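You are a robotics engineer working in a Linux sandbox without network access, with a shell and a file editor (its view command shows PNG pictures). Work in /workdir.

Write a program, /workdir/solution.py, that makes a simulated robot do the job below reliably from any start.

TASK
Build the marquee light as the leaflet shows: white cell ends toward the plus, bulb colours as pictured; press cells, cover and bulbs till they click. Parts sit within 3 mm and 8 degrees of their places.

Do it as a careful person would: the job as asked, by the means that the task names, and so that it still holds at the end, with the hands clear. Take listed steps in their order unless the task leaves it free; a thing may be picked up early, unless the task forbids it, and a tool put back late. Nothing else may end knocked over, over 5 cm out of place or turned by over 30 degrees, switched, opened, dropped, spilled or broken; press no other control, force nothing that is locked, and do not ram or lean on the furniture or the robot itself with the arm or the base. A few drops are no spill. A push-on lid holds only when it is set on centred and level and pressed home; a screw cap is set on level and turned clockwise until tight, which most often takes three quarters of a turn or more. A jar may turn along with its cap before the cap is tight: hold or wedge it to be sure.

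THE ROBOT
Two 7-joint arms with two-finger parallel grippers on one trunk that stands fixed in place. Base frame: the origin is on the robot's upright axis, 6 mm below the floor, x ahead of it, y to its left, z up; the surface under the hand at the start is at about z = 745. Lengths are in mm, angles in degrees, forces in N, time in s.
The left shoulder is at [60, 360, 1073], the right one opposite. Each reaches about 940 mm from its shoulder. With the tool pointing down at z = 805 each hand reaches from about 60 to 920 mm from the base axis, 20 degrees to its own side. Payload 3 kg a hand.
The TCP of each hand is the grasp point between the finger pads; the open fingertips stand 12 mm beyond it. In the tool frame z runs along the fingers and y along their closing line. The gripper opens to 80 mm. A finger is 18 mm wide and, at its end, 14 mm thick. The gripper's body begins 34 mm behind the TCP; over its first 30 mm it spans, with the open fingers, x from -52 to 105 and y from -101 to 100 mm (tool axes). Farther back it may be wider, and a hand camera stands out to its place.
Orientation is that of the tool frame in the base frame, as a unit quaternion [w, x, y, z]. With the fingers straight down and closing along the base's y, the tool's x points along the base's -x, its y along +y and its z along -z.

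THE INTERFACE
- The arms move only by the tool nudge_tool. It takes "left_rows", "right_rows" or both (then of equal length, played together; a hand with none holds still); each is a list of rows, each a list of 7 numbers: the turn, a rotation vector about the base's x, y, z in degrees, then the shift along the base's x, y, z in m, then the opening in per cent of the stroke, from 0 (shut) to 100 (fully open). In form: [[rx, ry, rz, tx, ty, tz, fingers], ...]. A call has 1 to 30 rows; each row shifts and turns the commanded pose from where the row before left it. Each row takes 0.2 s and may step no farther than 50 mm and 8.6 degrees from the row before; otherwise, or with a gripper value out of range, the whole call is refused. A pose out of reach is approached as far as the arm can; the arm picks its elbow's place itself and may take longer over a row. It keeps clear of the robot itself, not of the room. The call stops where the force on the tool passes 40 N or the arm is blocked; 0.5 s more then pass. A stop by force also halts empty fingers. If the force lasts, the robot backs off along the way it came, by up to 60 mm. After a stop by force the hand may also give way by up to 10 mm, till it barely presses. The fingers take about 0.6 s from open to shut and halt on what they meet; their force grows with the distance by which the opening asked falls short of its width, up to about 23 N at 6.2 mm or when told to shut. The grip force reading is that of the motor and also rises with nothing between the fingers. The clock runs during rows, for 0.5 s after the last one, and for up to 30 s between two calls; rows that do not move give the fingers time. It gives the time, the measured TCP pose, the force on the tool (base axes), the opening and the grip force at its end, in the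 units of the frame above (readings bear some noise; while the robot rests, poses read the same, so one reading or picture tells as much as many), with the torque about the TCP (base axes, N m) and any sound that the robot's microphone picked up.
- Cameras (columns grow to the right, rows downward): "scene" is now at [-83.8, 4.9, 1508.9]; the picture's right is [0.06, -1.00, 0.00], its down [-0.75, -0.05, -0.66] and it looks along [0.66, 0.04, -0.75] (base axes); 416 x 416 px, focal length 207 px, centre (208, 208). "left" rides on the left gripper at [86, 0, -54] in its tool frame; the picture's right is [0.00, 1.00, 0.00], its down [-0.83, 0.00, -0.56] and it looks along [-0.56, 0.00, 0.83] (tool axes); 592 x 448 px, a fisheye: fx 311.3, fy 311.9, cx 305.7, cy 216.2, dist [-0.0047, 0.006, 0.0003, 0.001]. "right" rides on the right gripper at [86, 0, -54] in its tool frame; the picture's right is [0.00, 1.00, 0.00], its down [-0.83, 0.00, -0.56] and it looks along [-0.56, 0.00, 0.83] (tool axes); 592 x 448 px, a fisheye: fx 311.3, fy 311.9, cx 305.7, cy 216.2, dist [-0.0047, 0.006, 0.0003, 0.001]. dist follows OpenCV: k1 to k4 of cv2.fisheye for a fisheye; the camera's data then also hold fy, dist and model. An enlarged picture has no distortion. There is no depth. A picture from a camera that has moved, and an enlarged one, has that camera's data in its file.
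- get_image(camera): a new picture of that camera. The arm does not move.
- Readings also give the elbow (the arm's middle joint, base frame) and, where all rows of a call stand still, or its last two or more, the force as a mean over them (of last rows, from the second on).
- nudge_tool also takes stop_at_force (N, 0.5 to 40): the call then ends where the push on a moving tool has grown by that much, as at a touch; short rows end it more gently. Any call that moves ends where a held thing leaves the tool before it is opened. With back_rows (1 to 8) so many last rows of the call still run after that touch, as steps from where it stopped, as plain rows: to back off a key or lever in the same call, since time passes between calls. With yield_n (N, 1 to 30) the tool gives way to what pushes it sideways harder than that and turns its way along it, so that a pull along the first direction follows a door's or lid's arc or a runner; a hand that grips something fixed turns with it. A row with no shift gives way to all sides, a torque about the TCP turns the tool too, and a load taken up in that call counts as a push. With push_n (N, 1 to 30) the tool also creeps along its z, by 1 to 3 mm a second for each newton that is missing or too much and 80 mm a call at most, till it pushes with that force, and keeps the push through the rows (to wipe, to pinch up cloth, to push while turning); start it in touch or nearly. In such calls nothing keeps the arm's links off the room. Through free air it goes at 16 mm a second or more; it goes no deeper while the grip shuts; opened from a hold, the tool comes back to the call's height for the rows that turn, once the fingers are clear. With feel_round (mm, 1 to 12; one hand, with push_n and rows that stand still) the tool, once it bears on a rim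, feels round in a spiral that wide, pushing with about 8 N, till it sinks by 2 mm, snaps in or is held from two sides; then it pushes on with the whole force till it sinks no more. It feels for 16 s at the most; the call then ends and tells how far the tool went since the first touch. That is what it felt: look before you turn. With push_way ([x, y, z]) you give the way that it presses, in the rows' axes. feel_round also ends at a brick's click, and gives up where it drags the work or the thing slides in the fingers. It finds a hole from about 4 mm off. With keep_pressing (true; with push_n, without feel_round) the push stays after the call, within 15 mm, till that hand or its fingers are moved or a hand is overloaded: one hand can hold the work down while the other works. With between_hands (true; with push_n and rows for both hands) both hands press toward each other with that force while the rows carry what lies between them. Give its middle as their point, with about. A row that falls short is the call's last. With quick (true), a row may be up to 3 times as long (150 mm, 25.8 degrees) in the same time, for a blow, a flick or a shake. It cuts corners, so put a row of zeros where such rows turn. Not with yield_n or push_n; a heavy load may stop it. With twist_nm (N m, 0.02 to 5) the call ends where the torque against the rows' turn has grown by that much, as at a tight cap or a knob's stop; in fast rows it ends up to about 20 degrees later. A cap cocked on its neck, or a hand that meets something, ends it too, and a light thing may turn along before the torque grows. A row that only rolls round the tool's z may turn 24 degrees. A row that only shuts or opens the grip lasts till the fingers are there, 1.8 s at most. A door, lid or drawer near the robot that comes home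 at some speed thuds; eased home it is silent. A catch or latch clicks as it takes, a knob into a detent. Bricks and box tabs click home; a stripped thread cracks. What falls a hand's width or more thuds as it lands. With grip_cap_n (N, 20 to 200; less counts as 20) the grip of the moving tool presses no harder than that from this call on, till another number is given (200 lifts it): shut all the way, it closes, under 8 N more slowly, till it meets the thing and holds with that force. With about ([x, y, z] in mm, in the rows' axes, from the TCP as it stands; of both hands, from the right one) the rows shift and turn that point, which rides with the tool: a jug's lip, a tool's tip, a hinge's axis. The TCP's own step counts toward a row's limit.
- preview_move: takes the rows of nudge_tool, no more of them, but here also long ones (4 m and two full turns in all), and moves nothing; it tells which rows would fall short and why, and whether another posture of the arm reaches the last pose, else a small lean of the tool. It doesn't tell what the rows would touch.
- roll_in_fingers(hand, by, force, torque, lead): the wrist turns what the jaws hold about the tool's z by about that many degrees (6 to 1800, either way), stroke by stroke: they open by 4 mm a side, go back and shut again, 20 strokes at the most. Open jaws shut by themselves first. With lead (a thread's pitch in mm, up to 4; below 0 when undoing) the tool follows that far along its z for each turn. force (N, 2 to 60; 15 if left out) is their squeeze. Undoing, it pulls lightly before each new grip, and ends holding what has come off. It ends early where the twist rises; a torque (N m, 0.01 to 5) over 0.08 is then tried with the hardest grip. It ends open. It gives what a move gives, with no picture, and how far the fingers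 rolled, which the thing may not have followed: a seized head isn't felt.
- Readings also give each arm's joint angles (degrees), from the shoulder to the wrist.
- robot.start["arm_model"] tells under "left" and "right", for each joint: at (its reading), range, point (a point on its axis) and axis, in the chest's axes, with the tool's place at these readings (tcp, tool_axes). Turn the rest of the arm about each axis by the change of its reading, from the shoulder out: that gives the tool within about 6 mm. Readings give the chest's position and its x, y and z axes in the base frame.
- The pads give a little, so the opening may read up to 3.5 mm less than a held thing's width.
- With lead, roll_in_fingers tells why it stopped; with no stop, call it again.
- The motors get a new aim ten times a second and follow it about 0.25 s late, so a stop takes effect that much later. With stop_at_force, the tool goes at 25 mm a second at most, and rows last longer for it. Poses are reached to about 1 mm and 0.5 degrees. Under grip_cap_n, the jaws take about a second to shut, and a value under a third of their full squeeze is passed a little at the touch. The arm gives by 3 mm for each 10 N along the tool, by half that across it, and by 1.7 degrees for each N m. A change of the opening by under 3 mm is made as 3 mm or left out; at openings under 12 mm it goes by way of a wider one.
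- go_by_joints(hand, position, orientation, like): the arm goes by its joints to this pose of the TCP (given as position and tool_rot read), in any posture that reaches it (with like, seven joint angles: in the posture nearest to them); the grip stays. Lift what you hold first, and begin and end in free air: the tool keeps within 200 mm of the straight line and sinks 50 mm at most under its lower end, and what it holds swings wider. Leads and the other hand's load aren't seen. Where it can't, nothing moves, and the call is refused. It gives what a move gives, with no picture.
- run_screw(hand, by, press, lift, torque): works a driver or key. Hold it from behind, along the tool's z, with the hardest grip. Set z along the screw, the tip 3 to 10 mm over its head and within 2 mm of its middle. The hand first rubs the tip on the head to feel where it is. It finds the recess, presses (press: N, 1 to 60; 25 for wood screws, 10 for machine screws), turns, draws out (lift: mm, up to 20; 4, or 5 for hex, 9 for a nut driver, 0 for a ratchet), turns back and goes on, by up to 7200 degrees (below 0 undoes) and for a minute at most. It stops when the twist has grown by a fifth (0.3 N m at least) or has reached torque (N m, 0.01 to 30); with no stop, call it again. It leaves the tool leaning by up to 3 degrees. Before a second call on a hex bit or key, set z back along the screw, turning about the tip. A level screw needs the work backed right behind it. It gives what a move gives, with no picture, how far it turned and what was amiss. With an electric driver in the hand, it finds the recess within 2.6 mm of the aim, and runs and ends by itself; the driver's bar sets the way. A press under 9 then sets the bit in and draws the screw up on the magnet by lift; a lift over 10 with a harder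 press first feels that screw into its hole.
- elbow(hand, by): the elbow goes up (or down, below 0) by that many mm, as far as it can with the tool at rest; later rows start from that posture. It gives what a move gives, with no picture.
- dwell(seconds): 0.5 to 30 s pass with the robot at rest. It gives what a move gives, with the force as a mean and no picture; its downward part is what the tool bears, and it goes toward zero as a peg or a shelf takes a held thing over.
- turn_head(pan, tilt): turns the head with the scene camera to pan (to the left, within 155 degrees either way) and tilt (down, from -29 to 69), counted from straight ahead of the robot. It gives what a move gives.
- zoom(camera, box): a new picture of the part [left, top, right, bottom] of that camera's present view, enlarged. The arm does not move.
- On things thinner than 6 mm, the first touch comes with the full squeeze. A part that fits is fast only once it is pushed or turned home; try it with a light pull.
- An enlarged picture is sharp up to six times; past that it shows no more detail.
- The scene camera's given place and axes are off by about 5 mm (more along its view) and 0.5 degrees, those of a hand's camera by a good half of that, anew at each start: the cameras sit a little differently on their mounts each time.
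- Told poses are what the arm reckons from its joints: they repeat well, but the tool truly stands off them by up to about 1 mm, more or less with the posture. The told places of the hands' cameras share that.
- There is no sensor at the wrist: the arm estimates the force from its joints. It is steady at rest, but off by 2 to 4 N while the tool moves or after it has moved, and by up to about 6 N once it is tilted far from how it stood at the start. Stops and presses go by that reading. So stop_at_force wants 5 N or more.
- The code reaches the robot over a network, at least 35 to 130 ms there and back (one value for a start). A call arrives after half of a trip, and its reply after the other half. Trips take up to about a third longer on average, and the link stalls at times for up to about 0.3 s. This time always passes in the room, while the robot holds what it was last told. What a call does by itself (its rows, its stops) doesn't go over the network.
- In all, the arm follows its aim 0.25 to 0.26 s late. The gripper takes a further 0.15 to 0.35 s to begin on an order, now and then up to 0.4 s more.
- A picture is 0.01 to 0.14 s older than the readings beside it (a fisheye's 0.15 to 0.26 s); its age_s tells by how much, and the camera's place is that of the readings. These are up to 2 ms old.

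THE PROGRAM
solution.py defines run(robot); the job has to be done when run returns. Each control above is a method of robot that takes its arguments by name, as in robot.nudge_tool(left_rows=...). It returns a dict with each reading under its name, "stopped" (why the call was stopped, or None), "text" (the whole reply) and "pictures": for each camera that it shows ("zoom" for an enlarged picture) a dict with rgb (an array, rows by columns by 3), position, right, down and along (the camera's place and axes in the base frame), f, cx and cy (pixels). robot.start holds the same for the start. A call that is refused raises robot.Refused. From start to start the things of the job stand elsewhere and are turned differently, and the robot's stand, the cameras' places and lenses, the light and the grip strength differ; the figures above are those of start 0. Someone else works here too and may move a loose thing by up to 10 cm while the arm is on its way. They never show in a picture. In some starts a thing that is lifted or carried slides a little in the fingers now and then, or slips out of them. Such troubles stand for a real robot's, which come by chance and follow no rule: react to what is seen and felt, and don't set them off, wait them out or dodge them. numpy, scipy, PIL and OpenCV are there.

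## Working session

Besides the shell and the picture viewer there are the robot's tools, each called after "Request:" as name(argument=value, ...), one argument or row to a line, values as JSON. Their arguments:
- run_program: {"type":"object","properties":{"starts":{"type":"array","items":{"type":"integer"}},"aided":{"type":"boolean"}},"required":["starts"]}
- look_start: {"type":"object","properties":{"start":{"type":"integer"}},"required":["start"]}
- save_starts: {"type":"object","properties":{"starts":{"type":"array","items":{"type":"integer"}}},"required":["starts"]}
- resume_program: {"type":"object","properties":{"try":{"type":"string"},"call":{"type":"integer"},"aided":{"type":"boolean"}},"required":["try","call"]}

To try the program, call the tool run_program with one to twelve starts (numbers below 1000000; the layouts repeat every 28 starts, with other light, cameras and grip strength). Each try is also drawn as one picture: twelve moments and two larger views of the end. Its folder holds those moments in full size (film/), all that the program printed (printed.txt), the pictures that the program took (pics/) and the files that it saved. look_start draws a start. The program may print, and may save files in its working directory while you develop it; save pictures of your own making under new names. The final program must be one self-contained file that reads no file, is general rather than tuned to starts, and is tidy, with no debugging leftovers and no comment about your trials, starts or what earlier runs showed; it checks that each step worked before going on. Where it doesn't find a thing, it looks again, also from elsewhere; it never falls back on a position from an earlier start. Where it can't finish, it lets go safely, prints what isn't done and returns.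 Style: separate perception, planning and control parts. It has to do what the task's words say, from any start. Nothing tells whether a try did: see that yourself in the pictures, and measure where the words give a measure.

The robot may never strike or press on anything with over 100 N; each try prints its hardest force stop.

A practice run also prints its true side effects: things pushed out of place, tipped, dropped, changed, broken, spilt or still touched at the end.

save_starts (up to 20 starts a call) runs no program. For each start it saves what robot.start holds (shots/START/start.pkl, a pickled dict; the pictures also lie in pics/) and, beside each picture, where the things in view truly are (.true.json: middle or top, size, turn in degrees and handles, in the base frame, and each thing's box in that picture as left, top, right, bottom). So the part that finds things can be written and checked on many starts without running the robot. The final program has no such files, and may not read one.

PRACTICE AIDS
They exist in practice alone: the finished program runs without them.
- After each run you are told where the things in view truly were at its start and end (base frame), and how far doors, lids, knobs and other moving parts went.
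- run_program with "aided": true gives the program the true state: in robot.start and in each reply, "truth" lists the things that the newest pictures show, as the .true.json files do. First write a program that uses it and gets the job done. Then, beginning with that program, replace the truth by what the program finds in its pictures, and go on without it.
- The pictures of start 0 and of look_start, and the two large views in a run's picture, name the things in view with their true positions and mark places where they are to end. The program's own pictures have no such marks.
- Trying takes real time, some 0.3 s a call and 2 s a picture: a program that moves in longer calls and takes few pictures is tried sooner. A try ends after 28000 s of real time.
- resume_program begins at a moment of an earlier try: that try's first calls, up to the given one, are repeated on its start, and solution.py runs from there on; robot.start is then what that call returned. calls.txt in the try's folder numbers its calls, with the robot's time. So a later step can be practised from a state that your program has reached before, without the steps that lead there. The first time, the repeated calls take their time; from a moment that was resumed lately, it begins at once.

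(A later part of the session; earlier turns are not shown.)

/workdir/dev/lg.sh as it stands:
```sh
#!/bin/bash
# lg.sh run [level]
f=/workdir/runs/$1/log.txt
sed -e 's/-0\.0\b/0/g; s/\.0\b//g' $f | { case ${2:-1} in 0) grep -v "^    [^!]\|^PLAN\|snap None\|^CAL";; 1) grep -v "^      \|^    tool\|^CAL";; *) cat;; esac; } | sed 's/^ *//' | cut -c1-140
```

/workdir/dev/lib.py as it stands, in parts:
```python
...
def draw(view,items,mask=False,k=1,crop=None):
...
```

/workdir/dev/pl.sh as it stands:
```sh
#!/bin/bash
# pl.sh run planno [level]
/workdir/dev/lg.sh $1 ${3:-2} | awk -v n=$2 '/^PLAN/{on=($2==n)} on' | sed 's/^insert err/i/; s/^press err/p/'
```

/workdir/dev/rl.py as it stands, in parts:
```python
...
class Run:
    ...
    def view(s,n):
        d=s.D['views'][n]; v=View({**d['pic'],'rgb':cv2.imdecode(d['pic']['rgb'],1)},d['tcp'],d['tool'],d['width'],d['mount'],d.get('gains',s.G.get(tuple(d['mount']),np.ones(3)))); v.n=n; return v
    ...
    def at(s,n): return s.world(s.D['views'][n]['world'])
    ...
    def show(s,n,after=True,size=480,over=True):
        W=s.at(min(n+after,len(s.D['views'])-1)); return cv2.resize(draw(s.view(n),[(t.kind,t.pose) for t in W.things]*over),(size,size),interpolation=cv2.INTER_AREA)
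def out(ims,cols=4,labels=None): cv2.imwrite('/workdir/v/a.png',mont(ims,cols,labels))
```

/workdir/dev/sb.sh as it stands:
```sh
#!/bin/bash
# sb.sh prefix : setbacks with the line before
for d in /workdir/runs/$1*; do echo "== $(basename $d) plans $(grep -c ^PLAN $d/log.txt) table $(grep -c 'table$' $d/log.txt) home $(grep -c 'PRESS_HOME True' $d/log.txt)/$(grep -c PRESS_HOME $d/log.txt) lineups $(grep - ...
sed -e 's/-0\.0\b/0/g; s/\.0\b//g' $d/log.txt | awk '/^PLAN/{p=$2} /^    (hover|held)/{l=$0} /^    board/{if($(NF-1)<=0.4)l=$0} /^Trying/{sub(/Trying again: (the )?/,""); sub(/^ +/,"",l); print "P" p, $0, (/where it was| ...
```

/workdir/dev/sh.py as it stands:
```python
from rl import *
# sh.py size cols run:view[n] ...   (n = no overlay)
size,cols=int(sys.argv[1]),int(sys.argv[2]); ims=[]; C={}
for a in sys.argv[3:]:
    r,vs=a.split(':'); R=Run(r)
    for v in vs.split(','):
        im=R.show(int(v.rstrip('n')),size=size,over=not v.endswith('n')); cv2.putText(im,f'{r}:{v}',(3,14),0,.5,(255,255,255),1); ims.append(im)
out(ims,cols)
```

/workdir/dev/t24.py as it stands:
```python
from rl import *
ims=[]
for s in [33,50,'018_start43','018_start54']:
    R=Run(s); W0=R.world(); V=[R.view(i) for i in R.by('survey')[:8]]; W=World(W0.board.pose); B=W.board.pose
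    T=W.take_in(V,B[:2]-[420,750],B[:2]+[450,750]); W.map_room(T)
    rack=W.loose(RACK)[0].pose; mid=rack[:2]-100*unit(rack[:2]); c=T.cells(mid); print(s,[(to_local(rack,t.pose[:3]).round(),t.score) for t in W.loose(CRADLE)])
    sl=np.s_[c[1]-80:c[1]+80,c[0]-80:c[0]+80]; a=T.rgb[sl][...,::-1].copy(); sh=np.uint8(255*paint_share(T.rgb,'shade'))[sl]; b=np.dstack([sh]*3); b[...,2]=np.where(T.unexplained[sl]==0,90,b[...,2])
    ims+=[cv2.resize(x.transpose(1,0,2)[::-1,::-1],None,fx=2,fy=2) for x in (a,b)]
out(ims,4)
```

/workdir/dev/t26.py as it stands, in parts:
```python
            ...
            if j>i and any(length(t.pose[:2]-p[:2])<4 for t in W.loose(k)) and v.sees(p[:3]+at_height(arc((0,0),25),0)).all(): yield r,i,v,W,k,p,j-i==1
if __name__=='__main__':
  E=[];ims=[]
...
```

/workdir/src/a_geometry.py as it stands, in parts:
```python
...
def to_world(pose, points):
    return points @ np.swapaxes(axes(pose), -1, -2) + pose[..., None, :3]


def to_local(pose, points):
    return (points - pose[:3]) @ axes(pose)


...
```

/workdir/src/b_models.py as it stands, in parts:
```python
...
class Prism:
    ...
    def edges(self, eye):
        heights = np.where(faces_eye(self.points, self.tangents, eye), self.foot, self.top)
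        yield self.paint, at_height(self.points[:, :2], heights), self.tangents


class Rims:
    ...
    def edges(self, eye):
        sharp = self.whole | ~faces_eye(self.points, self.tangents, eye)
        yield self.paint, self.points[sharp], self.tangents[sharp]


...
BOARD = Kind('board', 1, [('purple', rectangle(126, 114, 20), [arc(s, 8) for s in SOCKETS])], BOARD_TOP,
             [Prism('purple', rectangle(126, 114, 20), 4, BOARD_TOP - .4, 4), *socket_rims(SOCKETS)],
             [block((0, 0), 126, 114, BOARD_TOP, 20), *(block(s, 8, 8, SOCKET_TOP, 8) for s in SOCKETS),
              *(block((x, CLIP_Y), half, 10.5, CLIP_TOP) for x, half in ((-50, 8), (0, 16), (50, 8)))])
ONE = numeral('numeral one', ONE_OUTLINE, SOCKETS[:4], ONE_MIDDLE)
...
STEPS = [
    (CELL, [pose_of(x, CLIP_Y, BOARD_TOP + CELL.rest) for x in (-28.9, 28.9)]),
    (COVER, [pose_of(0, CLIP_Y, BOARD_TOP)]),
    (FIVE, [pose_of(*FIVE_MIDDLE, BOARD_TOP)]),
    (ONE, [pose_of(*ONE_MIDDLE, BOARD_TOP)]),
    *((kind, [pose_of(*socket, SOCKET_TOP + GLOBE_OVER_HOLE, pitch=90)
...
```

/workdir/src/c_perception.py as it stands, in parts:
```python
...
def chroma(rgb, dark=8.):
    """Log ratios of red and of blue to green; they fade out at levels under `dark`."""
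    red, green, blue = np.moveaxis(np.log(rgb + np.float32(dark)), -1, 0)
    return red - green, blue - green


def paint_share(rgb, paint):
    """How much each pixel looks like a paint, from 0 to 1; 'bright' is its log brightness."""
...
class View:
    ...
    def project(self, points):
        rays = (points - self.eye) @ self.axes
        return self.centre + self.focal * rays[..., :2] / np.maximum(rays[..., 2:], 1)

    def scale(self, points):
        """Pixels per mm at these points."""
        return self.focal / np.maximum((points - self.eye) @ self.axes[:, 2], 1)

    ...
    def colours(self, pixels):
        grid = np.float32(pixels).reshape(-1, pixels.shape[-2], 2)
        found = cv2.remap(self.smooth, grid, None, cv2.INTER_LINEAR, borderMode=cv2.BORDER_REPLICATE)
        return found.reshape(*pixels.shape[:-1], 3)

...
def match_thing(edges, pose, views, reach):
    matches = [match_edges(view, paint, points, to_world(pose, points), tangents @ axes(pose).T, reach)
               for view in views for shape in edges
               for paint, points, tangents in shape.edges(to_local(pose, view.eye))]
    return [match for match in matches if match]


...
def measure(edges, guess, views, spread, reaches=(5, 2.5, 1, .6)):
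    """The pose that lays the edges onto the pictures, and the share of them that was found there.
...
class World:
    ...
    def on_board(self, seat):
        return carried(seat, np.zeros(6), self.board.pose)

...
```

Request:
run_program(
  starts=[30,35,40,41,43,42,52,55],
  aided=true,
)

```text
start 30: the program ran to its end; ended at 684 s after 443 calls; force stops 0; side effects: none; picture: runs/021_start30/film.png
truly, at the start (base frame, mm): marquee board middle [649.0, 193.0, 759.0], turned 87.0 degrees; gold numeral one middle [641.0, 558.0, 750.0], turned -91.0 degrees; gold numeral five middle [568.0, 418.0, 750.0], turned 81.0 degrees; pink globe bulb middle [693.0, -256.0, 753.0], turned 174.0 degrees; yellow globe bulb middle [800.0, 116.0, 753.0], turned 154.0 degrees; teal globe bulb middle [532.0, -151.0, 753.0], turned 100.0 degrees; pink globe bulb middle [636.0, -234.0, 753.0], turned 37.0 degrees; yellow globe bulb middle [913.0, -99.0, 753.0], turned -3.0 degrees; teal globe bulb middle [410.0, -92.0, 753.0], turned 87.0 degrees; pink globe bulb middle [844.0, -193.0, 753.0], turned 28.0 degrees; yellow globe bulb middle [448.0, 35.0, 753.0], turned -158.0 degrees; teal globe bulb middle [466.0, -172.0, 753.0], turned 11.0 degrees; pink globe bulb middle [783.0, -174.0, 753.0], turned 15.0 degrees; yellow globe bulb middle [787.0, 26.0, 753.0], turned 47.0 degrees; teal globe bulb middle [472.0, 101.0, 753.0], turned -138.0 degrees; light cell middle [827.0, -112.0, 751.0], turned -50.0 degrees
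truly, at the end (base frame, mm): marquee board middle [648.0, 194.0, 759.0], turned 87.0 degrees; gold numeral one middle [622.0, 112.0, 766.0], turned 87.0 degrees; gold numeral five middle [629.0, 244.0, 766.0], turned 87.0 degrees; pink globe bulb middle [693.0, -256.0, 753.0], turned 174.0 degrees; yellow globe bulb middle [800.0, 116.0, 753.0], turned 154.0 degrees; teal globe bulb middle [532.0, -151.0, 753.0], turned 100.0 degrees; pink globe bulb middle [636.0, -234.0, 753.0], turned 37.0 degrees; yellow globe bulb middle [913.0, -99.0, 753.0], turned -3.0 degrees; teal globe bulb middle [410.0, -92.0, 753.0], turned 87.0 degrees; pink globe bulb middle [844.0, -193.0, 753.0], turned 28.0 degrees; yellow globe bulb middle [448.0, 35.0, 753.0], turned -158.0 degrees; teal globe bulb middle [466.0, -172.0, 753.0], turned 11.0 degrees; pink globe bulb middle [783.0, -174.0, 753.0], turned 15.0 degrees; yellow globe bulb middle [787.0, 26.0, 753.0], turned 47.0 degrees; teal globe bulb middle [472.0, 101.0, 753.0], turned -138.0 degrees; light cell middle [737.0, 161.0, 767.0], turned 87.0 degrees

start 35: the program ran to its end; ended at 1034 s after 640 calls; force stops 0; side effects: none; picture: runs/021_start35/film.png
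truly, at the start (base frame, mm): marquee board middle [778.0, 139.0, 761.0], turned 175.0 degrees; gold numeral one middle [665.0, 499.0, 752.0], turned -36.0 degrees; gold numeral five middle [881.0, 373.0, 752.0], turned -5.0 degrees; pink globe bulb middle [769.0, -301.0, 756.0], turned 116.0 degrees; yellow globe bulb middle [691.0, -327.0, 756.0], turned -59.0 degrees; teal globe bulb middle [782.0, -175.0, 768.0], turned -96.0 degrees; pink globe bulb middle [504.0, -157.0, 755.0], turned 73.0 degrees; yellow globe bulb middle [887.0, -202.0, 756.0], turned -107.0 degrees; teal globe bulb middle [896.0, -122.0, 755.0], turned 97.0 degrees; pink globe bulb middle [582.0, 99.0, 755.0], turned 177.0 degrees; yellow globe bulb middle [511.0, -254.0, 756.0], turned 78.0 degrees; teal globe bulb middle [642.0, -301.0, 756.0], turned -82.0 degrees; pink globe bulb middle [522.0, -107.0, 755.0], turned -14.0 degrees; yellow globe bulb middle [701.0, -5.0, 756.0], turned -24.0 degrees; teal globe bulb middle [557.0, -175.0, 756.0], turned -8.0 degrees; light cell middle [590.0, 5.0, 753.0], turned 50.0 degrees
truly, at the end (base frame, mm): marquee board middle [809.0, 157.0, 761.0], turned 179.0 degrees; gold numeral one middle [621.0, 263.0, 752.0], turned -180.0 degrees; gold numeral five middle [759.0, 137.0, 768.0], turned 179.0 degrees; pink globe bulb middle [769.0, -301.0, 756.0], turned 116.0 degrees; yellow globe bulb middle [691.0, -327.0, 756.0], turned -59.0 degrees; teal globe bulb middle [782.0, -175.0, 768.0], turned -96.0 degrees; pink globe bulb middle [504.0, -157.0, 755.0], turned 73.0 degrees; yellow globe bulb middle [887.0, -202.0, 756.0], turned -107.0 degrees; teal globe bulb middle [896.0, -122.0, 755.0], turned 97.0 degrees; pink globe bulb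 middle [582.0, 99.0, 755.0], turned 177.0 degrees; yellow globe bulb middle [509.0, -253.0, 755.0], turned 110.0 degrees; teal globe bulb middle [642.0, -301.0, 756.0], turned -82.0 degrees; pink globe bulb middle [522.0, -107.0, 755.0], turned -14.0 degrees; yellow globe bulb middle [702.0, -3.0, 755.0], turned 8.0 degrees; teal globe bulb middle [557.0, -173.0, 755.0], turned 24.0 degrees; light cell middle [839.0, 247.0, 769.0], turned 179.0 degrees

start 40: the program ran to its end; ended at 1772 s after 1140 calls; force stops 0; side effects: none; picture: runs/021_start40/film.png
truly, at the start (base frame, mm): marquee board middle [649.0, 108.0, 754.0], turned -91.0 degrees; gold numeral one middle [593.0, 413.0, 745.0], turned -168.0 degrees; gold numeral five middle [757.0, 346.0, 745.0], turned 162.0 degrees; pink globe bulb middle [500.0, -186.0, 749.0], turned 1.0 degrees; yellow globe bulb middle [611.0, -40.0, 748.0], turned 74.0 degrees; teal globe bulb middle [794.0, 16.0, 749.0], turned 115.0 degrees; pink globe bulb middle [472.0, -275.0, 748.0], turned 122.0 degrees; yellow globe bulb middle [931.0, -250.0, 748.0], turned -8.0 degrees; teal globe bulb middle [713.0, -48.0, 748.0], turned -155.0 degrees; pink globe bulb middle [486.0, -29.0, 749.0], turned -63.0 degrees; yellow globe bulb middle [814.0, 108.0, 749.0], turned -39.0 degrees; teal globe bulb middle [808.0, -67.0, 749.0], turned 55.0 degrees; pink globe bulb middle [846.0, -211.0, 749.0], turned -157.0 degrees; yellow globe bulb middle [818.0, -151.0, 749.0], turned -41.0 degrees; teal globe bulb middle [446.0, -125.0, 749.0], turned 52.0 degrees; light cell middle [573.0, -261.0, 746.0], turned 180.0 degrees
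truly, at the end (base frame, mm): marquee board middle [647.0, 107.0, 754.0], turned -91.0 degrees; gold numeral one middle [670.0, 190.0, 761.0], turned -91.0 degrees; gold numeral five middle [668.0, 58.0, 761.0], turned -91.0 degrees; pink globe bulb middle [735.0, 177.0, 775.0], turned 52.0 degrees; yellow globe bulb middle [692.0, 178.0, 775.0], turned -14.0 degrees; teal globe bulb middle [614.0, 94.0, 775.0], turned -13.0 degrees; pink globe bulb middle [733.0, 91.0, 775.0], turned -111.0 degrees; yellow globe bulb middle [606.0, 48.0, 775.0], turned -68.0 degrees; teal globe bulb middle [648.0, 179.0, 775.0], turned -14.0 degrees; pink globe bulb middle [643.0, 22.0, 775.0], turned -177.0 degrees; yellow globe bulb middle [731.0, 17.0, 775.0], turned 58.0 degrees; teal globe bulb middle [732.0, 54.0, 775.0], turned -72.0 degrees; pink globe bulb middle [605.0, 180.0, 775.0], turned 166.0 degrees; yellow globe bulb middle [681.0, 91.0, 775.0], turned -90.0 degrees; teal globe bulb middle [683.0, 44.0, 775.0], turned 45.0 degrees; light cell middle [557.0, 80.0, 762.0], turned -91.0 degrees

start 41: the program ran to its end; ended at 1609 s after 1034 calls; force stops 0; side effects: none; picture: runs/021_start41/film.png
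truly, at the start (base frame, mm): marquee board middle [654.0, 250.0, 763.0], turned -81.0 degrees; gold numeral one middle [673.0, 674.0, 754.0], turned -44.0 degrees; gold numeral five middle [503.0, 501.0, 754.0], turned 22.0 degrees; pink globe bulb middle [797.0, -181.0, 758.0], turned -103.0 degrees; yellow globe bulb middle [707.0, -263.0, 758.0], turned -112.0 degrees; teal globe bulb middle [649.0, -32.0, 758.0], turned 115.0 degrees; pink globe bulb middle [477.0, 134.0, 757.0], turned -125.0 degrees; yellow globe bulb middle [523.0, -164.0, 757.0], turned 82.0 degrees; teal globe bulb middle [659.0, 99.0, 758.0], turned 140.0 degrees; pink globe bulb middle [513.0, -60.0, 758.0], turned -82.0 degrees; yellow globe bulb middle [470.0, 86.0, 757.0], turned 115.0 degrees; teal globe bulb middle [597.0, -193.0, 758.0], turned 76.0 degrees; pink globe bulb middle [879.0, -39.0, 758.0], turned -28.0 degrees; yellow globe bulb middle [776.0, 104.0, 758.0], turned 156.0 degrees; teal globe bulb middle [828.0, 189.0, 758.0], turned 56.0 degrees; light cell middle [870.0, 69.0, 755.0], turned -73.0 degrees
truly, at the end (base frame, mm): marquee board middle [652.0, 250.0, 763.0], turned -81.0 degrees; gold numeral one middle [659.0, 335.0, 770.0], turned -81.0 degrees; gold numeral five middle [680.0, 204.0, 770.0], turned -81.0 degrees; pink globe bulb middle [739.0, 249.0, 784.0], turned 56.0 degrees; yellow globe bulb middle [621.0, 185.0, 784.0], turned 168.0 degrees; teal globe bulb middle [698.0, 194.0, 784.0], turned 68.0 degrees; pink globe bulb middle [662.0, 165.0, 784.0], turned -171.0 degrees; yellow globe bulb middle [687.0, 240.0, 784.0], turned -9.0 degrees; teal globe bulb middle [639.0, 321.0, 784.0], turned 26.0 degrees; pink globe bulb middle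 [597.0, 314.0, 784.0], turned -125.0 degrees; yellow globe bulb middle [750.0, 176.0, 784.0], turned 68.0 degrees; teal globe bulb middle [621.0, 232.0, 784.0], turned 176.0 degrees; pink globe bulb middle [725.0, 334.0, 784.0], turned 72.0 degrees; yellow globe bulb middle [683.0, 328.0, 784.0], turned -4.0 degrees; teal globe bulb middle [744.0, 213.0, 784.0], turned 63.0 degrees; light cell middle [567.0, 207.0, 771.0], turned -81.0 degrees

start 43: the program ran to its end; ended at 1511 s after 955 calls; force stops 0; side effects: none; picture: runs/021_start43/film.png
truly, at the start (base frame, mm): marquee board middle [576.0, 135.0, 750.0], turned -94.0 degrees; gold numeral one middle [591.0, 463.0, 741.0], turned -59.0 degrees; gold numeral five middle [837.0, 274.0, 741.0], turned 84.0 degrees; pink globe bulb middle [503.0, -217.0, 744.0], turned 178.0 degrees; yellow globe bulb middle [841.0, 52.0, 744.0], turned -53.0 degrees; teal globe bulb middle [889.0, 72.0, 744.0], turned -70.0 degrees; pink globe bulb middle [751.0, 35.0, 744.0], turned -122.0 degrees; yellow globe bulb middle [648.0, -291.0, 744.0], turned 169.0 degrees; teal globe bulb middle [753.0, -32.0, 744.0], turned 164.0 degrees; pink globe bulb middle [484.0, -53.0, 744.0], turned 86.0 degrees; yellow globe bulb middle [571.0, -200.0, 744.0], turned -160.0 degrees; teal globe bulb middle [775.0, 144.0, 744.0], turned -80.0 degrees; pink globe bulb middle [592.0, -35.0, 744.0], turned -28.0 degrees; yellow globe bulb middle [856.0, -21.0, 744.0], turned -47.0 degrees; teal globe bulb middle [586.0, -262.0, 744.0], turned -74.0 degrees; light cell middle [590.0, -320.0, 742.0], turned -122.0 degrees
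truly, at the end (base frame, mm): marquee board middle [574.0, 134.0, 750.0], turned -94.0 degrees; gold numeral one middle [602.0, 216.0, 757.0], turned -95.0 degrees; gold numeral five middle [592.0, 84.0, 757.0], turned -94.0 degrees; pink globe bulb middle [659.0, 114.0, 770.0], turned -149.0 degrees; yellow globe bulb middle [623.0, 203.0, 770.0], turned -39.0 degrees; teal globe bulb middle [606.0, 69.0, 770.0], turned 55.0 degrees; pink globe bulb middle [565.0, 50.0, 770.0], turned -176.0 degrees; yellow globe bulb middle [530.0, 78.0, 770.0], turned -76.0 degrees; teal globe bulb middle [579.0, 206.0, 770.0], turned -39.0 degrees; pink globe bulb middle [536.0, 209.0, 770.0], turned -13.0 degrees; yellow globe bulb middle [607.0, 117.0, 770.0], turned -93.0 degrees; teal globe bulb middle [656.0, 77.0, 770.0], turned 56.0 degrees; pink globe bulb middle [666.0, 199.0, 770.0], turned -158.0 degrees; yellow globe bulb middle [653.0, 40.0, 770.0], turned -18.0 degrees; teal globe bulb middle [540.0, 124.0, 770.0], turned -80.0 degrees; light cell middle [487.0, 170.0, 758.0], turned -95.0 degrees

start 42: the program ran to its end; ended at 1231 s after 762 calls; force stops 0; side effects: none; picture: runs/021_start42/film.png
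truly, at the start (base frame, mm): marquee board middle [430.0, 272.0, 747.0], turned 83.0 degrees; gold numeral one middle [535.0, 744.0, 738.0], turned 34.0 degrees; gold numeral five middle [524.0, 510.0, 738.0], turned -70.0 degrees; pink globe bulb middle [335.0, 77.0, 741.0], turned 59.0 degrees; yellow globe bulb middle [499.0, 87.0, 741.0], turned -138.0 degrees; teal globe bulb middle [728.0, -43.0, 741.0], turned -160.0 degrees; pink globe bulb middle [578.0, -206.0, 741.0], turned 149.0 degrees; yellow globe bulb middle [408.0, -220.0, 741.0], turned -82.0 degrees; teal globe bulb middle [343.0, -177.0, 741.0], turned 0.0 degrees; pink globe bulb middle [538.0, -161.0, 741.0], turned -64.0 degrees; yellow globe bulb middle [666.0, -17.0, 741.0], turned -82.0 degrees; teal globe bulb middle [706.0, -87.0, 741.0], turned -10.0 degrees; pink globe bulb middle [722.0, 102.0, 741.0], turned 31.0 degrees; yellow globe bulb middle [672.0, -184.0, 741.0], turned 142.0 degrees; teal globe bulb middle [284.0, 88.0, 741.0], turned -80.0 degrees; light cell middle [381.0, -34.0, 739.0], turned 174.0 degrees
truly, at the end (base frame, mm): marquee board middle [430.0, 271.0, 747.0], turned 83.0 degrees; gold numeral one middle [399.0, 191.0, 754.0], turned 83.0 degrees; gold numeral five middle [414.0, 322.0, 754.0], turned 83.0 degrees; pink globe bulb middle [335.0, 77.0, 741.0], turned 59.0 degrees; yellow globe bulb middle [499.0, 87.0, 741.0], turned -138.0 degrees; teal globe bulb middle [728.0, -43.0, 741.0], turned -160.0 degrees; pink globe bulb middle [578.0, -206.0, 741.0], turned 149.0 degrees; yellow globe bulb middle [408.0, -220.0, 741.0], turned -82.0 degrees; teal globe bulb middle [344.0, -175.0, 741.0], turned 33.0 degrees; pink globe bulb middle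 [538.0, -161.0, 741.0], turned -64.0 degrees; yellow globe bulb middle [666.0, -17.0, 741.0], turned -82.0 degrees; teal globe bulb middle [706.0, -87.0, 741.0], turned -10.0 degrees; pink globe bulb middle [722.0, 102.0, 741.0], turned 31.0 degrees; yellow globe bulb middle [672.0, -184.0, 741.0], turned 142.0 degrees; teal globe bulb middle [284.0, 88.0, 741.0], turned -80.0 degrees; light cell middle [515.0, 231.0, 755.0], turned 83.0 degrees

start 52: the program ran to its end; ended at 1003 s after 825 calls; force stops 0; side effects: none; picture: runs/021_start52/film.png
truly, at the start (base frame, mm): marquee board middle [664.0, 139.0, 755.0], turned -86.0 degrees; gold numeral one middle [733.0, 523.0, 746.0], turned -46.0 degrees; gold numeral five middle [532.0, 395.0, 746.0], turned -65.0 degrees; pink globe bulb middle [627.0, -186.0, 749.0], turned 50.0 degrees; yellow globe bulb middle [604.0, -267.0, 749.0], turned 129.0 degrees; teal globe bulb middle [820.0, 15.0, 749.0], turned -131.0 degrees; pink globe bulb middle [723.0, -313.0, 749.0], turned -67.0 degrees; yellow globe bulb middle [603.0, -19.0, 749.0], turned 169.0 degrees; teal globe bulb middle [472.0, -98.0, 749.0], turned -151.0 degrees; pink globe bulb middle [862.0, -231.0, 749.0], turned 94.0 degrees; yellow globe bulb middle [496.0, 98.0, 749.0], turned -20.0 degrees; teal globe bulb middle [611.0, -336.0, 749.0], turned 141.0 degrees; pink globe bulb middle [693.0, -21.0, 749.0], turned -6.0 degrees; yellow globe bulb middle [843.0, -51.0, 749.0], turned -175.0 degrees; teal globe bulb middle [850.0, -92.0, 749.0], turned 28.0 degrees; light cell middle [600.0, -78.0, 753.0], turned -83.0 degrees
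truly, at the end (base frame, mm): marquee board middle [658.0, 133.0, 755.0], turned -90.0 degrees; gold numeral one middle [733.0, 523.0, 746.0], turned -46.0 degrees; gold numeral five middle [472.0, 296.0, 746.0], turned 139.0 degrees; pink globe bulb middle [627.0, -186.0, 749.0], turned 50.0 degrees; yellow globe bulb middle [604.0, -267.0, 749.0], turned 129.0 degrees; teal globe bulb middle [820.0, 15.0, 749.0], turned -131.0 degrees; pink globe bulb middle [723.0, -313.0, 749.0], turned -67.0 degrees; yellow globe bulb middle [540.0, -28.0, 749.0], turned 114.0 degrees; teal globe bulb middle [472.0, -98.0, 749.0], turned -151.0 degrees; pink globe bulb middle [862.0, -231.0, 749.0], turned 94.0 degrees; yellow globe bulb middle [496.0, 98.0, 749.0], turned -20.0 degrees; teal globe bulb middle [611.0, -336.0, 749.0], turned 141.0 degrees; pink globe bulb middle [693.0, -21.0, 749.0], turned -6.0 degrees; yellow globe bulb middle [843.0, -51.0, 749.0], turned -175.0 degrees; teal globe bulb middle [850.0, -92.0, 749.0], turned 28.0 degrees; light cell middle [567.0, 104.0, 763.0], turned -90.0 degrees

start 55: the program ran to its end; ended at 1274 s after 888 calls; force stops 0; side effects: none; picture: runs/021_start55/film.png
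truly, at the start (base frame, mm): marquee board middle [552.0, 334.0, 751.0], turned 104.0 degrees; gold numeral one middle [444.0, 793.0, 742.0], turned 91.0 degrees; gold numeral five middle [625.0, 662.0, 742.0], turned -142.0 degrees; pink globe bulb middle [533.0, 41.0, 745.0], turned -150.0 degrees; yellow globe bulb middle [729.0, 358.0, 745.0], turned -66.0 degrees; teal globe bulb middle [823.0, 38.0, 745.0], turned -26.0 degrees; pink globe bulb middle [608.0, 9.0, 745.0], turned -80.0 degrees; yellow globe bulb middle [488.0, -44.0, 745.0], turned -52.0 degrees; teal globe bulb middle [528.0, -20.0, 745.0], turned 133.0 degrees; pink globe bulb middle [406.0, 288.0, 745.0], turned 77.0 degrees; yellow globe bulb middle [709.0, -40.0, 745.0], turned -69.0 degrees; teal globe bulb middle [735.0, 270.0, 745.0], turned 47.0 degrees; pink globe bulb middle [784.0, 300.0, 745.0], turned -54.0 degrees; yellow globe bulb middle [677.0, 441.0, 745.0], turned -148.0 degrees; teal globe bulb middle [757.0, 424.0, 745.0], turned -35.0 degrees; light cell middle [510.0, 156.0, 747.0], turned 24.0 degrees
truly, at the end (base frame, mm): marquee board middle [551.0, 335.0, 751.0], turned 104.0 degrees; gold numeral one middle [550.0, 249.0, 758.0], turned 104.0 degrees; gold numeral five middle [518.0, 377.0, 758.0], turned 104.0 degrees; pink globe bulb middle [464.0, 328.0, 771.0], turned 116.0 degrees; yellow globe bulb middle [447.0, 399.0, 771.0], turned 115.0 degrees; teal globe bulb middle [501.0, 386.0, 771.0], turned 51.0 degrees; pink globe bulb middle [533.0, 418.0, 771.0], turned 92.0 degrees; yellow globe bulb middle [515.0, 341.0, 771.0], turned -134.0 degrees; teal globe bulb middle [569.0, 265.0, 771.0], turned 176.0 degrees; pink globe bulb middle [611.0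, 275.0, 771.0], turned -142.0 degrees; yellow globe bulb middle [576.0, 402.0, 771.0], turned 18.0 degrees; teal globe bulb middle [456.0, 364.0, 771.0], turned -96.0 degrees; pink globe bulb middle [485.0, 244.0, 771.0], turned 115.0 degrees; yellow globe bulb middle [527.0, 254.0, 771.0], turned -24.0 degrees; teal globe bulb middle [580.0, 355.0, 771.0], turned -93.0 degrees; light cell middle [646.0, 328.0, 759.0], turned 104.0 degrees
```

```bash
cd /workdir/dev && ./sb.sh 021
```

```text
== 021_start30 plans 12 table 1 home 0/0 lineups 10 missed 0 daring 0
P5    check v48 numeral one 0.49 [0.4 0.1 0.1 0.2 0 0] False
P6    check v54 numeral one 0.49 [0 0.2 0.1 0.1 0 0] False
P7    check v60 numeral one 0.50 [0 0.1 0.2 0.1 0 0] False
P8    check v66 numeral one 0.48 [0.1 0.3 0.1 0 0 0] False
P9    check v72 numeral one 0.50 [0 0.5 0.2 0 0 0] False
P10    check v78 numeral one 0.48 [0.2 0.1 0.2 0 0 0] False
P11 numeral one is not where it was hover v80 [4.2 -2.4 -0.5 0 4.7 0.4] 0.45
Stopping: dev failures
END sim 684 real 628 cpu 39
== 021_start35 plans 25 table 20 home 0/0 lineups 4 missed 0 daring 0
SHIFT left [778.4 137.9 746 174.8 0 0] [739 144.8 746 174.8 0 0] 2.792164461395798
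P0 board is no longer where it was board v23 [0 0 0 0] 0.04 z745.7
Stopping: the numeral one could not be fitted
END sim 1034 real 816 cpu 56
== 021_start40 plans 28 table 9 home 1/1 lineups 19 missed 19 daring 0
P2 cover is not where it was hover v30 [-7.3 2.3 0.6 0.1 0 0] 0.95
P16 yellow bulb is not where it was hover v101 [-2.1 1.3 0 6.1 0 0] 0.49
P17 yellow bulb is not where it was hover v104 [-2 0.7 0 6.1 0 0] 0.36
P18 yellow bulb is not where it was hover v107 [-4.5 1.2 0 2.7 0 0] 0.48
P24 teal bulb does not go in 
All parts are in their places.
END sim 1772 real 1825 cpu 62
== 021_start41 plans 25 table 8 home 1/1 lineups 17 missed 19 daring 0
All parts are in their places.
END sim 1609 real 1746 cpu 53
== 021_start42 plans 18 table 1 home 0/0 lineups 16 missed 2 daring 0
P5    check v49 numeral one 0.47 [0 0.1 0 0.3 0 0] False
P6    check v55 numeral one 0.48 [1 0.1 0.2 0.3 0 0] False
P7    check v61 numeral one 0.48 [0.6 1 0.1 0.2 0 0] False
P8    check v76 numeral one 0.47 [0.2 0.1 0 0.3 0 0] False
P9    check v82 numeral one 0.48 [0.9 0.7 0.1 0.3 0 0] False
P10    check v97 numeral one 0.49 [0.4 1 0 0.2 0 0] False
P11    check v103 numeral one 0.41 [0.3 0.3 0 0.1 0 0] False
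P12    check v109 numeral one 0.47 [0.2 0.2 0.2 0.4 0 0] False
P13    check v115 numeral one 0.41 [0.9 0.9 0 0.1 0 0] False
P14    check v121 numeral one 0.47 [0.1 0.4 0.1 0 0 0] False
P15    check v127 numeral one 0.46 [0.7 0.2 0.1 0.3 0 0] False
P16    check v133 numeral one 0.49 [0.7 0.7 0.1 0.1 0 0] False
P17    ! 1220.2 None  the force on the tool changed by as much as  [370.9 205.4 768.2] [-0.9 -0.3 3.5] 50.8
P17 stopped in row 12 (right hand): the force on the tool changed by as much as was asked; the commanded pose now lies on the row's line, as far along
Stopping: dev failures
END sim 1231 real 1110 cpu 64
== 021_start43 plans 22 table 4 home 3/3 lineups 17 missed 9 daring 0
P5    ! 411.3 None  the held thing left the tool; the commanded  [616 350.5 838.1] [-2.2 -2.3 -0.3] 0
P5 stopped in row 5 (left hand): the held thing left the tool; the commanded pose is now the measured one 
All parts are in their places.
END sim 1511 real 1589 cpu 52
== 021_start52 plans 8 table 1 home 0/0 lineups 11 missed 72 daring 0
P4 numeral five does not go in 
P5 numeral five does not go in 
P6 numeral five does not go in 
P7 numeral five does not go in 
Stopping: dev failures
END sim 1003 real 1109 cpu 30
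== 021_start55 plans 22 table 4 home 5/5 lineups 17 missed 4 daring 1
All parts are in their places.
END sim 1274 real 1370 cpu 48
```

```bash
cd /workdir/dev && ./pl.sh 021_start52 3 1; ./pl.sh 021_start52 4 | head -24;  ./pl.sh 021_start52 5 1 | grep -v probe; python3 sh.py 420 3 021_start30:48n 021_start42:103n 021_start40:104
```

```text
PLAN 3 258.2 cover [528.1 -261.4 739.4 77.6 0 0] right c=1.9 r=478 [0 0 10 0 0 5.5 1] -> [573.7 131.7 772.5 94.1 0 0] [0 -90.2]
hover v32 [-0.3 0.7 -0.6 -0.1 0 0] 0.99
board v33 [0.6 -0.2 -0.2 0] 0.93 z739.1
held v35 [-0.9 0 -0.7] [-0.2 0.4 0] 0.99 w 28
probe [574.4 130.5] True
! 293.1 snap None [574.2 130.4 772.2] [2.9 3.7 16.7] 28
board v36 [0.1 0.3 0 0.1] 0.92 z739.2
PLAN 4 319 numeral five [508.8 391.5 739.8 294.9 0 0] left c=0 r=489 [30.4 30.4 7 135 0 5.5 1] -> [699 68.2 769.4 49.2 0 0] [42 -1]
hover v38 [0 0.6 0.1 -0.1 0 0] 0.89
board v39 [0.3 0.5 0.6 -0.1] 0.69 z739.8
held v41 [-0.2 -1.3 0.1] [0.3 -0.1 0.2] 0.80 w 37.2
tool [698.1 69.2 770 48.8 0.1 0.2]
i [0.6 0.3 1.4] z 13.9 F [-1.7 -1 4.7] 37.2
i [0.9 0.1 2.6] z 11.2 F [-1.4 -0.5 5.9] 37.2
i [-0.3 0.3 0.1] z 17.1 F [-0.4 -1.4 0.6] 37.2
probe [698.1 69.2] False
i [-0.6 -0.2 0.2] z 12.7 F [0.7 -1.2 1.7] 37.2
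i [-0.3 -0.4 2.4] z 11 F [-0.3 -0.2 4.8] 37.2
i [-0.2 -0.5 4.2] z 9 F [-1.1 0.9 7.2] 37.2
i [-0.3 -0.4 0.1] z 17.1 F [-0.1 -0.5 0.1] 37.2
probe [698.8 70] False
i [-0.6 -0.8 0.6] z 13.1 F [2 1.1 1.2] 37.2
i [-0.9 -0.9 1.5] z 10.1 F [0.9 1.2 3.4] 37.2
i [-0.5 -0.7 4.3] z 9.1 F [-0.3 2.3 8.2] 37.2
i [-1 -2.3 0] z 17 F [0.7 -2.2 -0.4] 37.2
probe [697.4 68.4] False
i [0.4 -0.1 0.4] z 12.9 F [-1.5 -4.8 2.7] 37.2
i [0.5 0.1 1] z 9.6 F [-1.7 -4.9 2.9] 37.2
i [0.5 0 4.2] z 9 F [-2.6 -3.2 7.8] 37.2
i [0.5 1.9 -0.1] z 16.9 F [-0.4 -1.7 0] 37.2
probe [697.7 70.2] False
PLAN 5 492.6 numeral five [491 307.2 739.9 139.2 0 0] left c=0 r=392 [30.4 30.4 7 135 0 5.5 1] -> [699.6 67.3 769.8 48.8 0 0] [42 -1]
hover v47 [-0.2 0.1 0.3 0.1 0 0] 0.87
board v48 [0.1 0.4 0.2 0] 0.67 z739.8
held v50 [-0.1 -1.2 -0.6] [-0.3 -0.1 -0.1] 0.79 w 37.2
board v51 [-2.6 -2.2 0.2 -1.4] 0.66 z740
held v53 [0.1 -1.2 -1] [-0.9 -0.6 -1.8] 0.79 w 37.2
Trying again: the numeral five does not go in
board v54 [-0.7 -0.9 -0.9 -0.3] 0.93 z739.2
```

View /workdir/v/a.png

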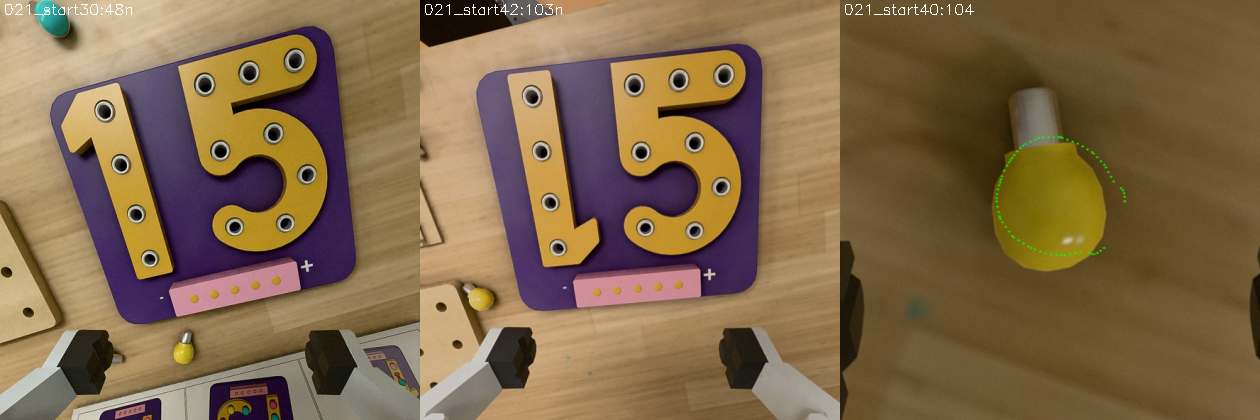

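```bash
cd /workdir/dev && cat > t27.py <<'E'
from rl import *
def dm(v,kind,pose,edges=None,size=420,reach=1):
    im=cv2.resize(np.ascontiguousarray(v.rgb[...,::-1]),None,fx=2,fy=2); edges=edges or kind.edges
    P=np.vstack([p for s in edges for _,p,_ in s.edges(to_local(pose,v.eye))]); U=v.project(to_world(pose,P))*2+.5
    for u in U: cv2.circle(im,tuple(np.int32(u).tolist()),1,(0,0,255),-1)
    for m in match_thing(edges,pose,[v],reach):
        for u in m.pixels*2+.5: cv2.circle(im,tuple(np.int32(u).tolist()),2,(0,255,0),-1)
    c=(U.min(0)+U.max(0))/2; s=int(np.ptp(U,axis=0).max()*1.15); return cv2.resize(cv2.getRectSubPix(im,(s,s),tuple(c.tolist())),(size,size),interpolation=cv2.INTER_AREA)
if __name__=='__main__':
  ims=[]
  for r,i in (('021_start30',48),('021_start42',49)):
    R=Run(r); W=R.at(i+1); v=R.view(i); p=W.on_board(STEPS[3][1][0]); c=v.colours(v.project(to_world(p,np.array([[(10,y,12.) for y in (-70,0,70)]]))))[0]; print(c,chroma(c),paint_share(c,'gold'))
    q,s=measure(ONE.edges[:1],p,[v],(3,3,.5,3,0,0)); print(s,v.scale(p[:3])); ims.append(dm(v,ONE,q,ONE.edges[:1],600))
  out(ims,2)
E
python3 t27.py
```

```text
[[195.54 148.64  39.14]
 [203.26 157.97  57.62]
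 [226.91 192.74 134.61]] (array([0.26, 0.24, 0.16], dtype=float32), array([-1.2 , -0.93, -0.34], dtype=float32)) [1. 1. 0.]
0.4887640449438199 1.4952080620083046
[[215.35 165.2   58.28]
 [220.85 174.02  80.04]
 [223.98 190.06 131.46]] (array([0.25, 0.23, 0.16], dtype=float32), array([-0.96, -0.73, -0.35], dtype=float32)) [1.   0.38 0.  ]
0.4719101123595504 1.4755749614217726
```

View /workdir/v/a.png

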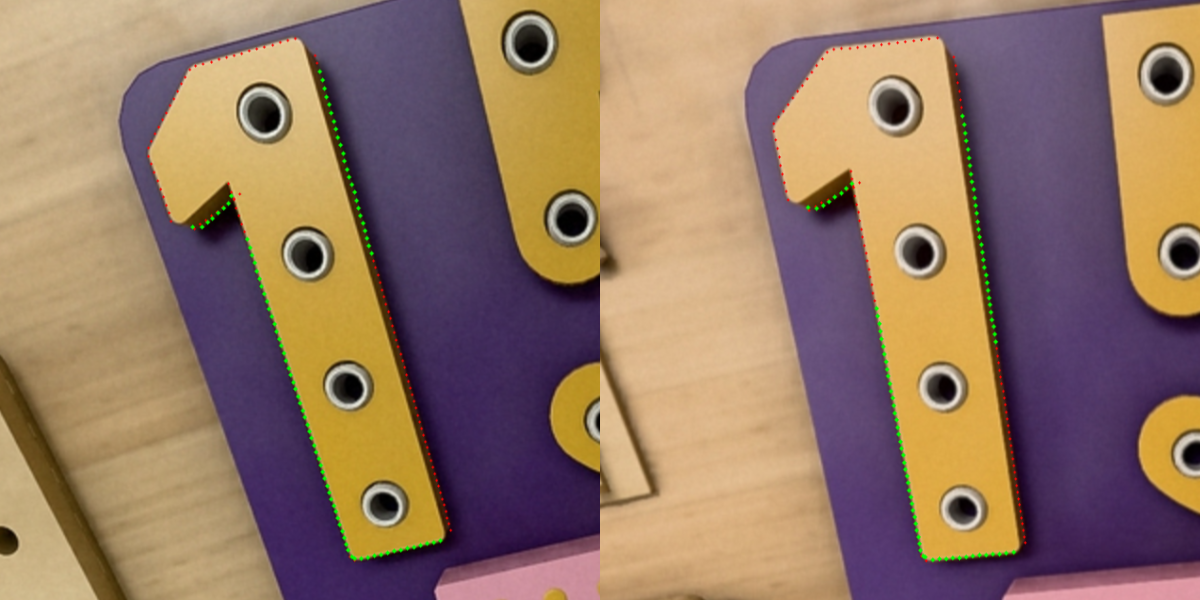

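```bash
cd /workdir/dev && cat > t28.py <<'E'
from t27 import *
R=Run('021_start52'); ims=[]
for i in (39,40):
    ims.append(cv2.resize(draw(R.view(i),[(BOARD,R.at(41).board.pose)]),(520,520),interpolation=cv2.INTER_AREA))
ims.append(R.show(44,size=520,over=False))
out(ims,3)
E
python3 t28.py; for r in ../runs/021*; do echo -n "$(basename $r): "; awk '/^PLAN/{printf " P%s:%s%s", $2, substr($4,1,2), ($4=="numeral"?substr($5,1,1):"")} /probe.*False/{printf "x"} /probe.*True/{printf "+"} /^    tool/{printf "|"}' $r/log.txt | tr ' ' '\n' | grep 'x' | tr '\n' ' '; echo; done
```

```text
021_start30: 
021_start35: 
021_start40: P15:ye|x+ P24:te|xxxxxxxxx|xxxxxxxxx 
021_start41: P10:pi|xxxxxxx+ P17:ye|xxxxxx+ P19:te|xxxxxx+ 
021_start42: P16:nuo|xx+ 
021_start43: P2:ce|xx+ P13:ye|xxxxxxx+ 
021_start52: P4:nuf|xxxxxxxxx|xxxxxxxxx P5:nuf|xxxxxxxxx|xxxxxxxxx P6:nuf|xxxxxxxxx|xxxxxxxxx P7:nuf|xxxxxxxxx|xxxxxxxxx 
021_start55: P16:ye|xxxx+ 
```

View /workdir/v/a.png

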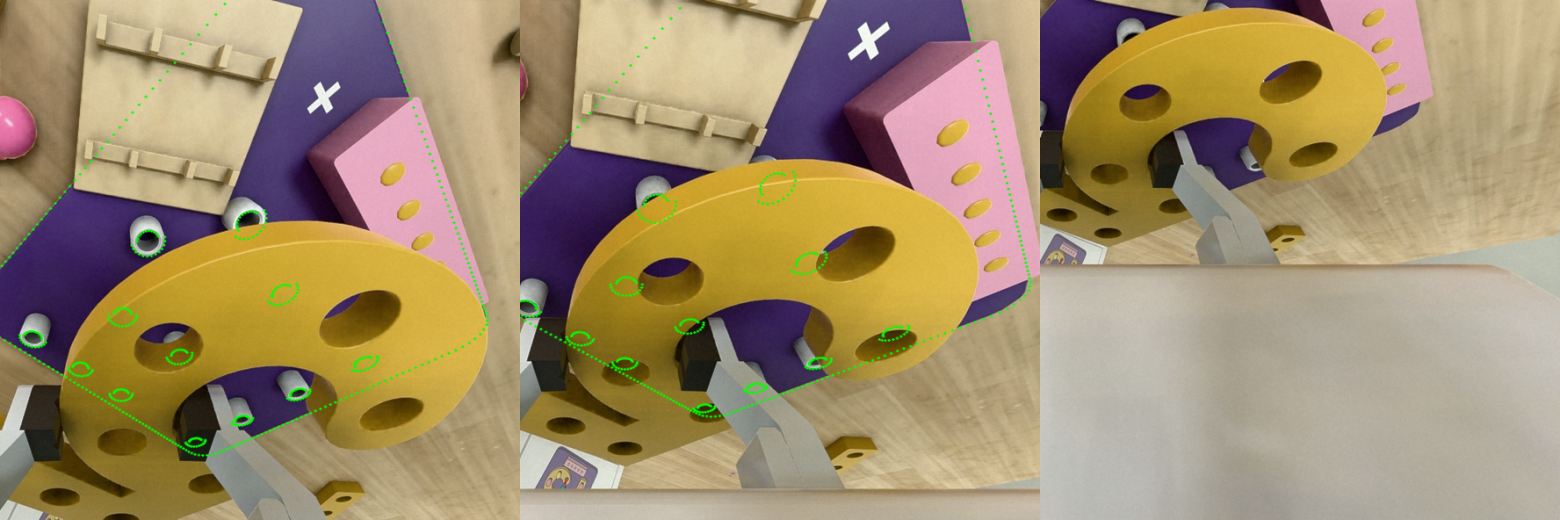

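```bash
cd /workdir/dev && for p in 0 1 2; do ./pl.sh 021_start52 $p 1; done; python3 sh.py 330 5 021_start52:16,17,18,19,20,21,22,23,24,25
```

```text
PLAN 0 87.2 cell [601.1 -80.1 746.3 275.2 0 0] left c=19.3 r=691 [0 -7 0 90 22 5.5 0] -> [657.6 316.1 755.9 -90 22 0] table
hover v18 [-1.3 1.9 7 0.6 5.5 0] 0.87
PLAN 1 129.2 cell [657.2 309.5 746.3 173.1 0 0] left c=3.4 r=599 [0 0 0 0 0 5.5 1] -> [576 103.3 769.5 -85.9 0 0] [28.9 -90.2]
hover v20 [-0.4 0.4 0.1 0.2 0 0] 0.86
board v21 [0.6 -0.2 0.8 0] 0.93 z740.1
held v23 [-0.1 0.1 -1] [-0.5 -0.3 -0.1] 0.91 w 12.9
probe [576.4 103.2] True
! 164.2 snap None [576.2 103.2 769.4] [2.9 -2.9 8.4] 12.9
board v24 [-2.5 0 -1 0] 0.90 z739
PLAN 2 187.4 cell [795.6 -311.9 746.4 78.5 0 0] right c=3.4 r=737 [0 0 0 180 0 5.5 1] -> [569.9 160.7 769.3 94.1 0 0] [-28.9 -90.2]
hover v26 [-0.9 0.7 0 0 0 0] 0.69
board v27 [2.4 -0.1 0.2 -0.1] 0.79 z739.2
held v29 [0.2 0 -1.3] [-0.3 -0.4 -0.1] 0.96 w 12.9
probe [572.4 160.8] True
! 222.3 snap None [572.1 160.6 769.7] [2.3 2.3 5] 12.9
board v30 [-0.7 0 0.1 0.1] 0.94 z739.3
```

View /workdir/v/a.png

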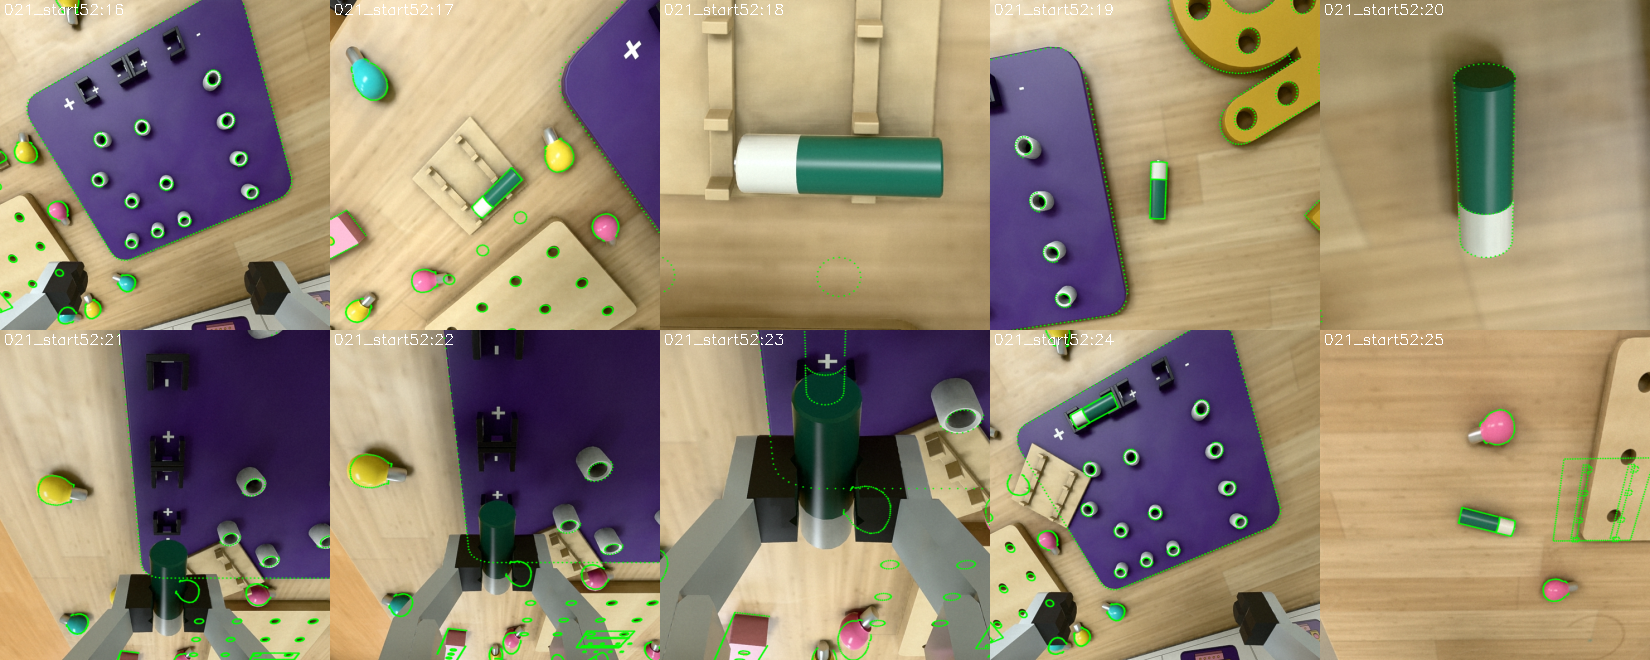

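```bash
cd /workdir/dev && sed -i "s/for s in \[33,50,'018_start43','018_start54'\]:/for s in sys.argv[1:]:/; s/mid=rack\[:2\]-100\*unit(rack\[:2\])/mid=rack[:2]/; s/-80:c\[1\]+80,c\[0\]-80:c\[0\]+80/-110:c[1]+110,c[0]-110:c[0]+110/" t24.py && python3 t24.py 021_start52
```

```text
021_start52 [(array([  63., -104.,   -0.]), 0.1642589271068573)]
```

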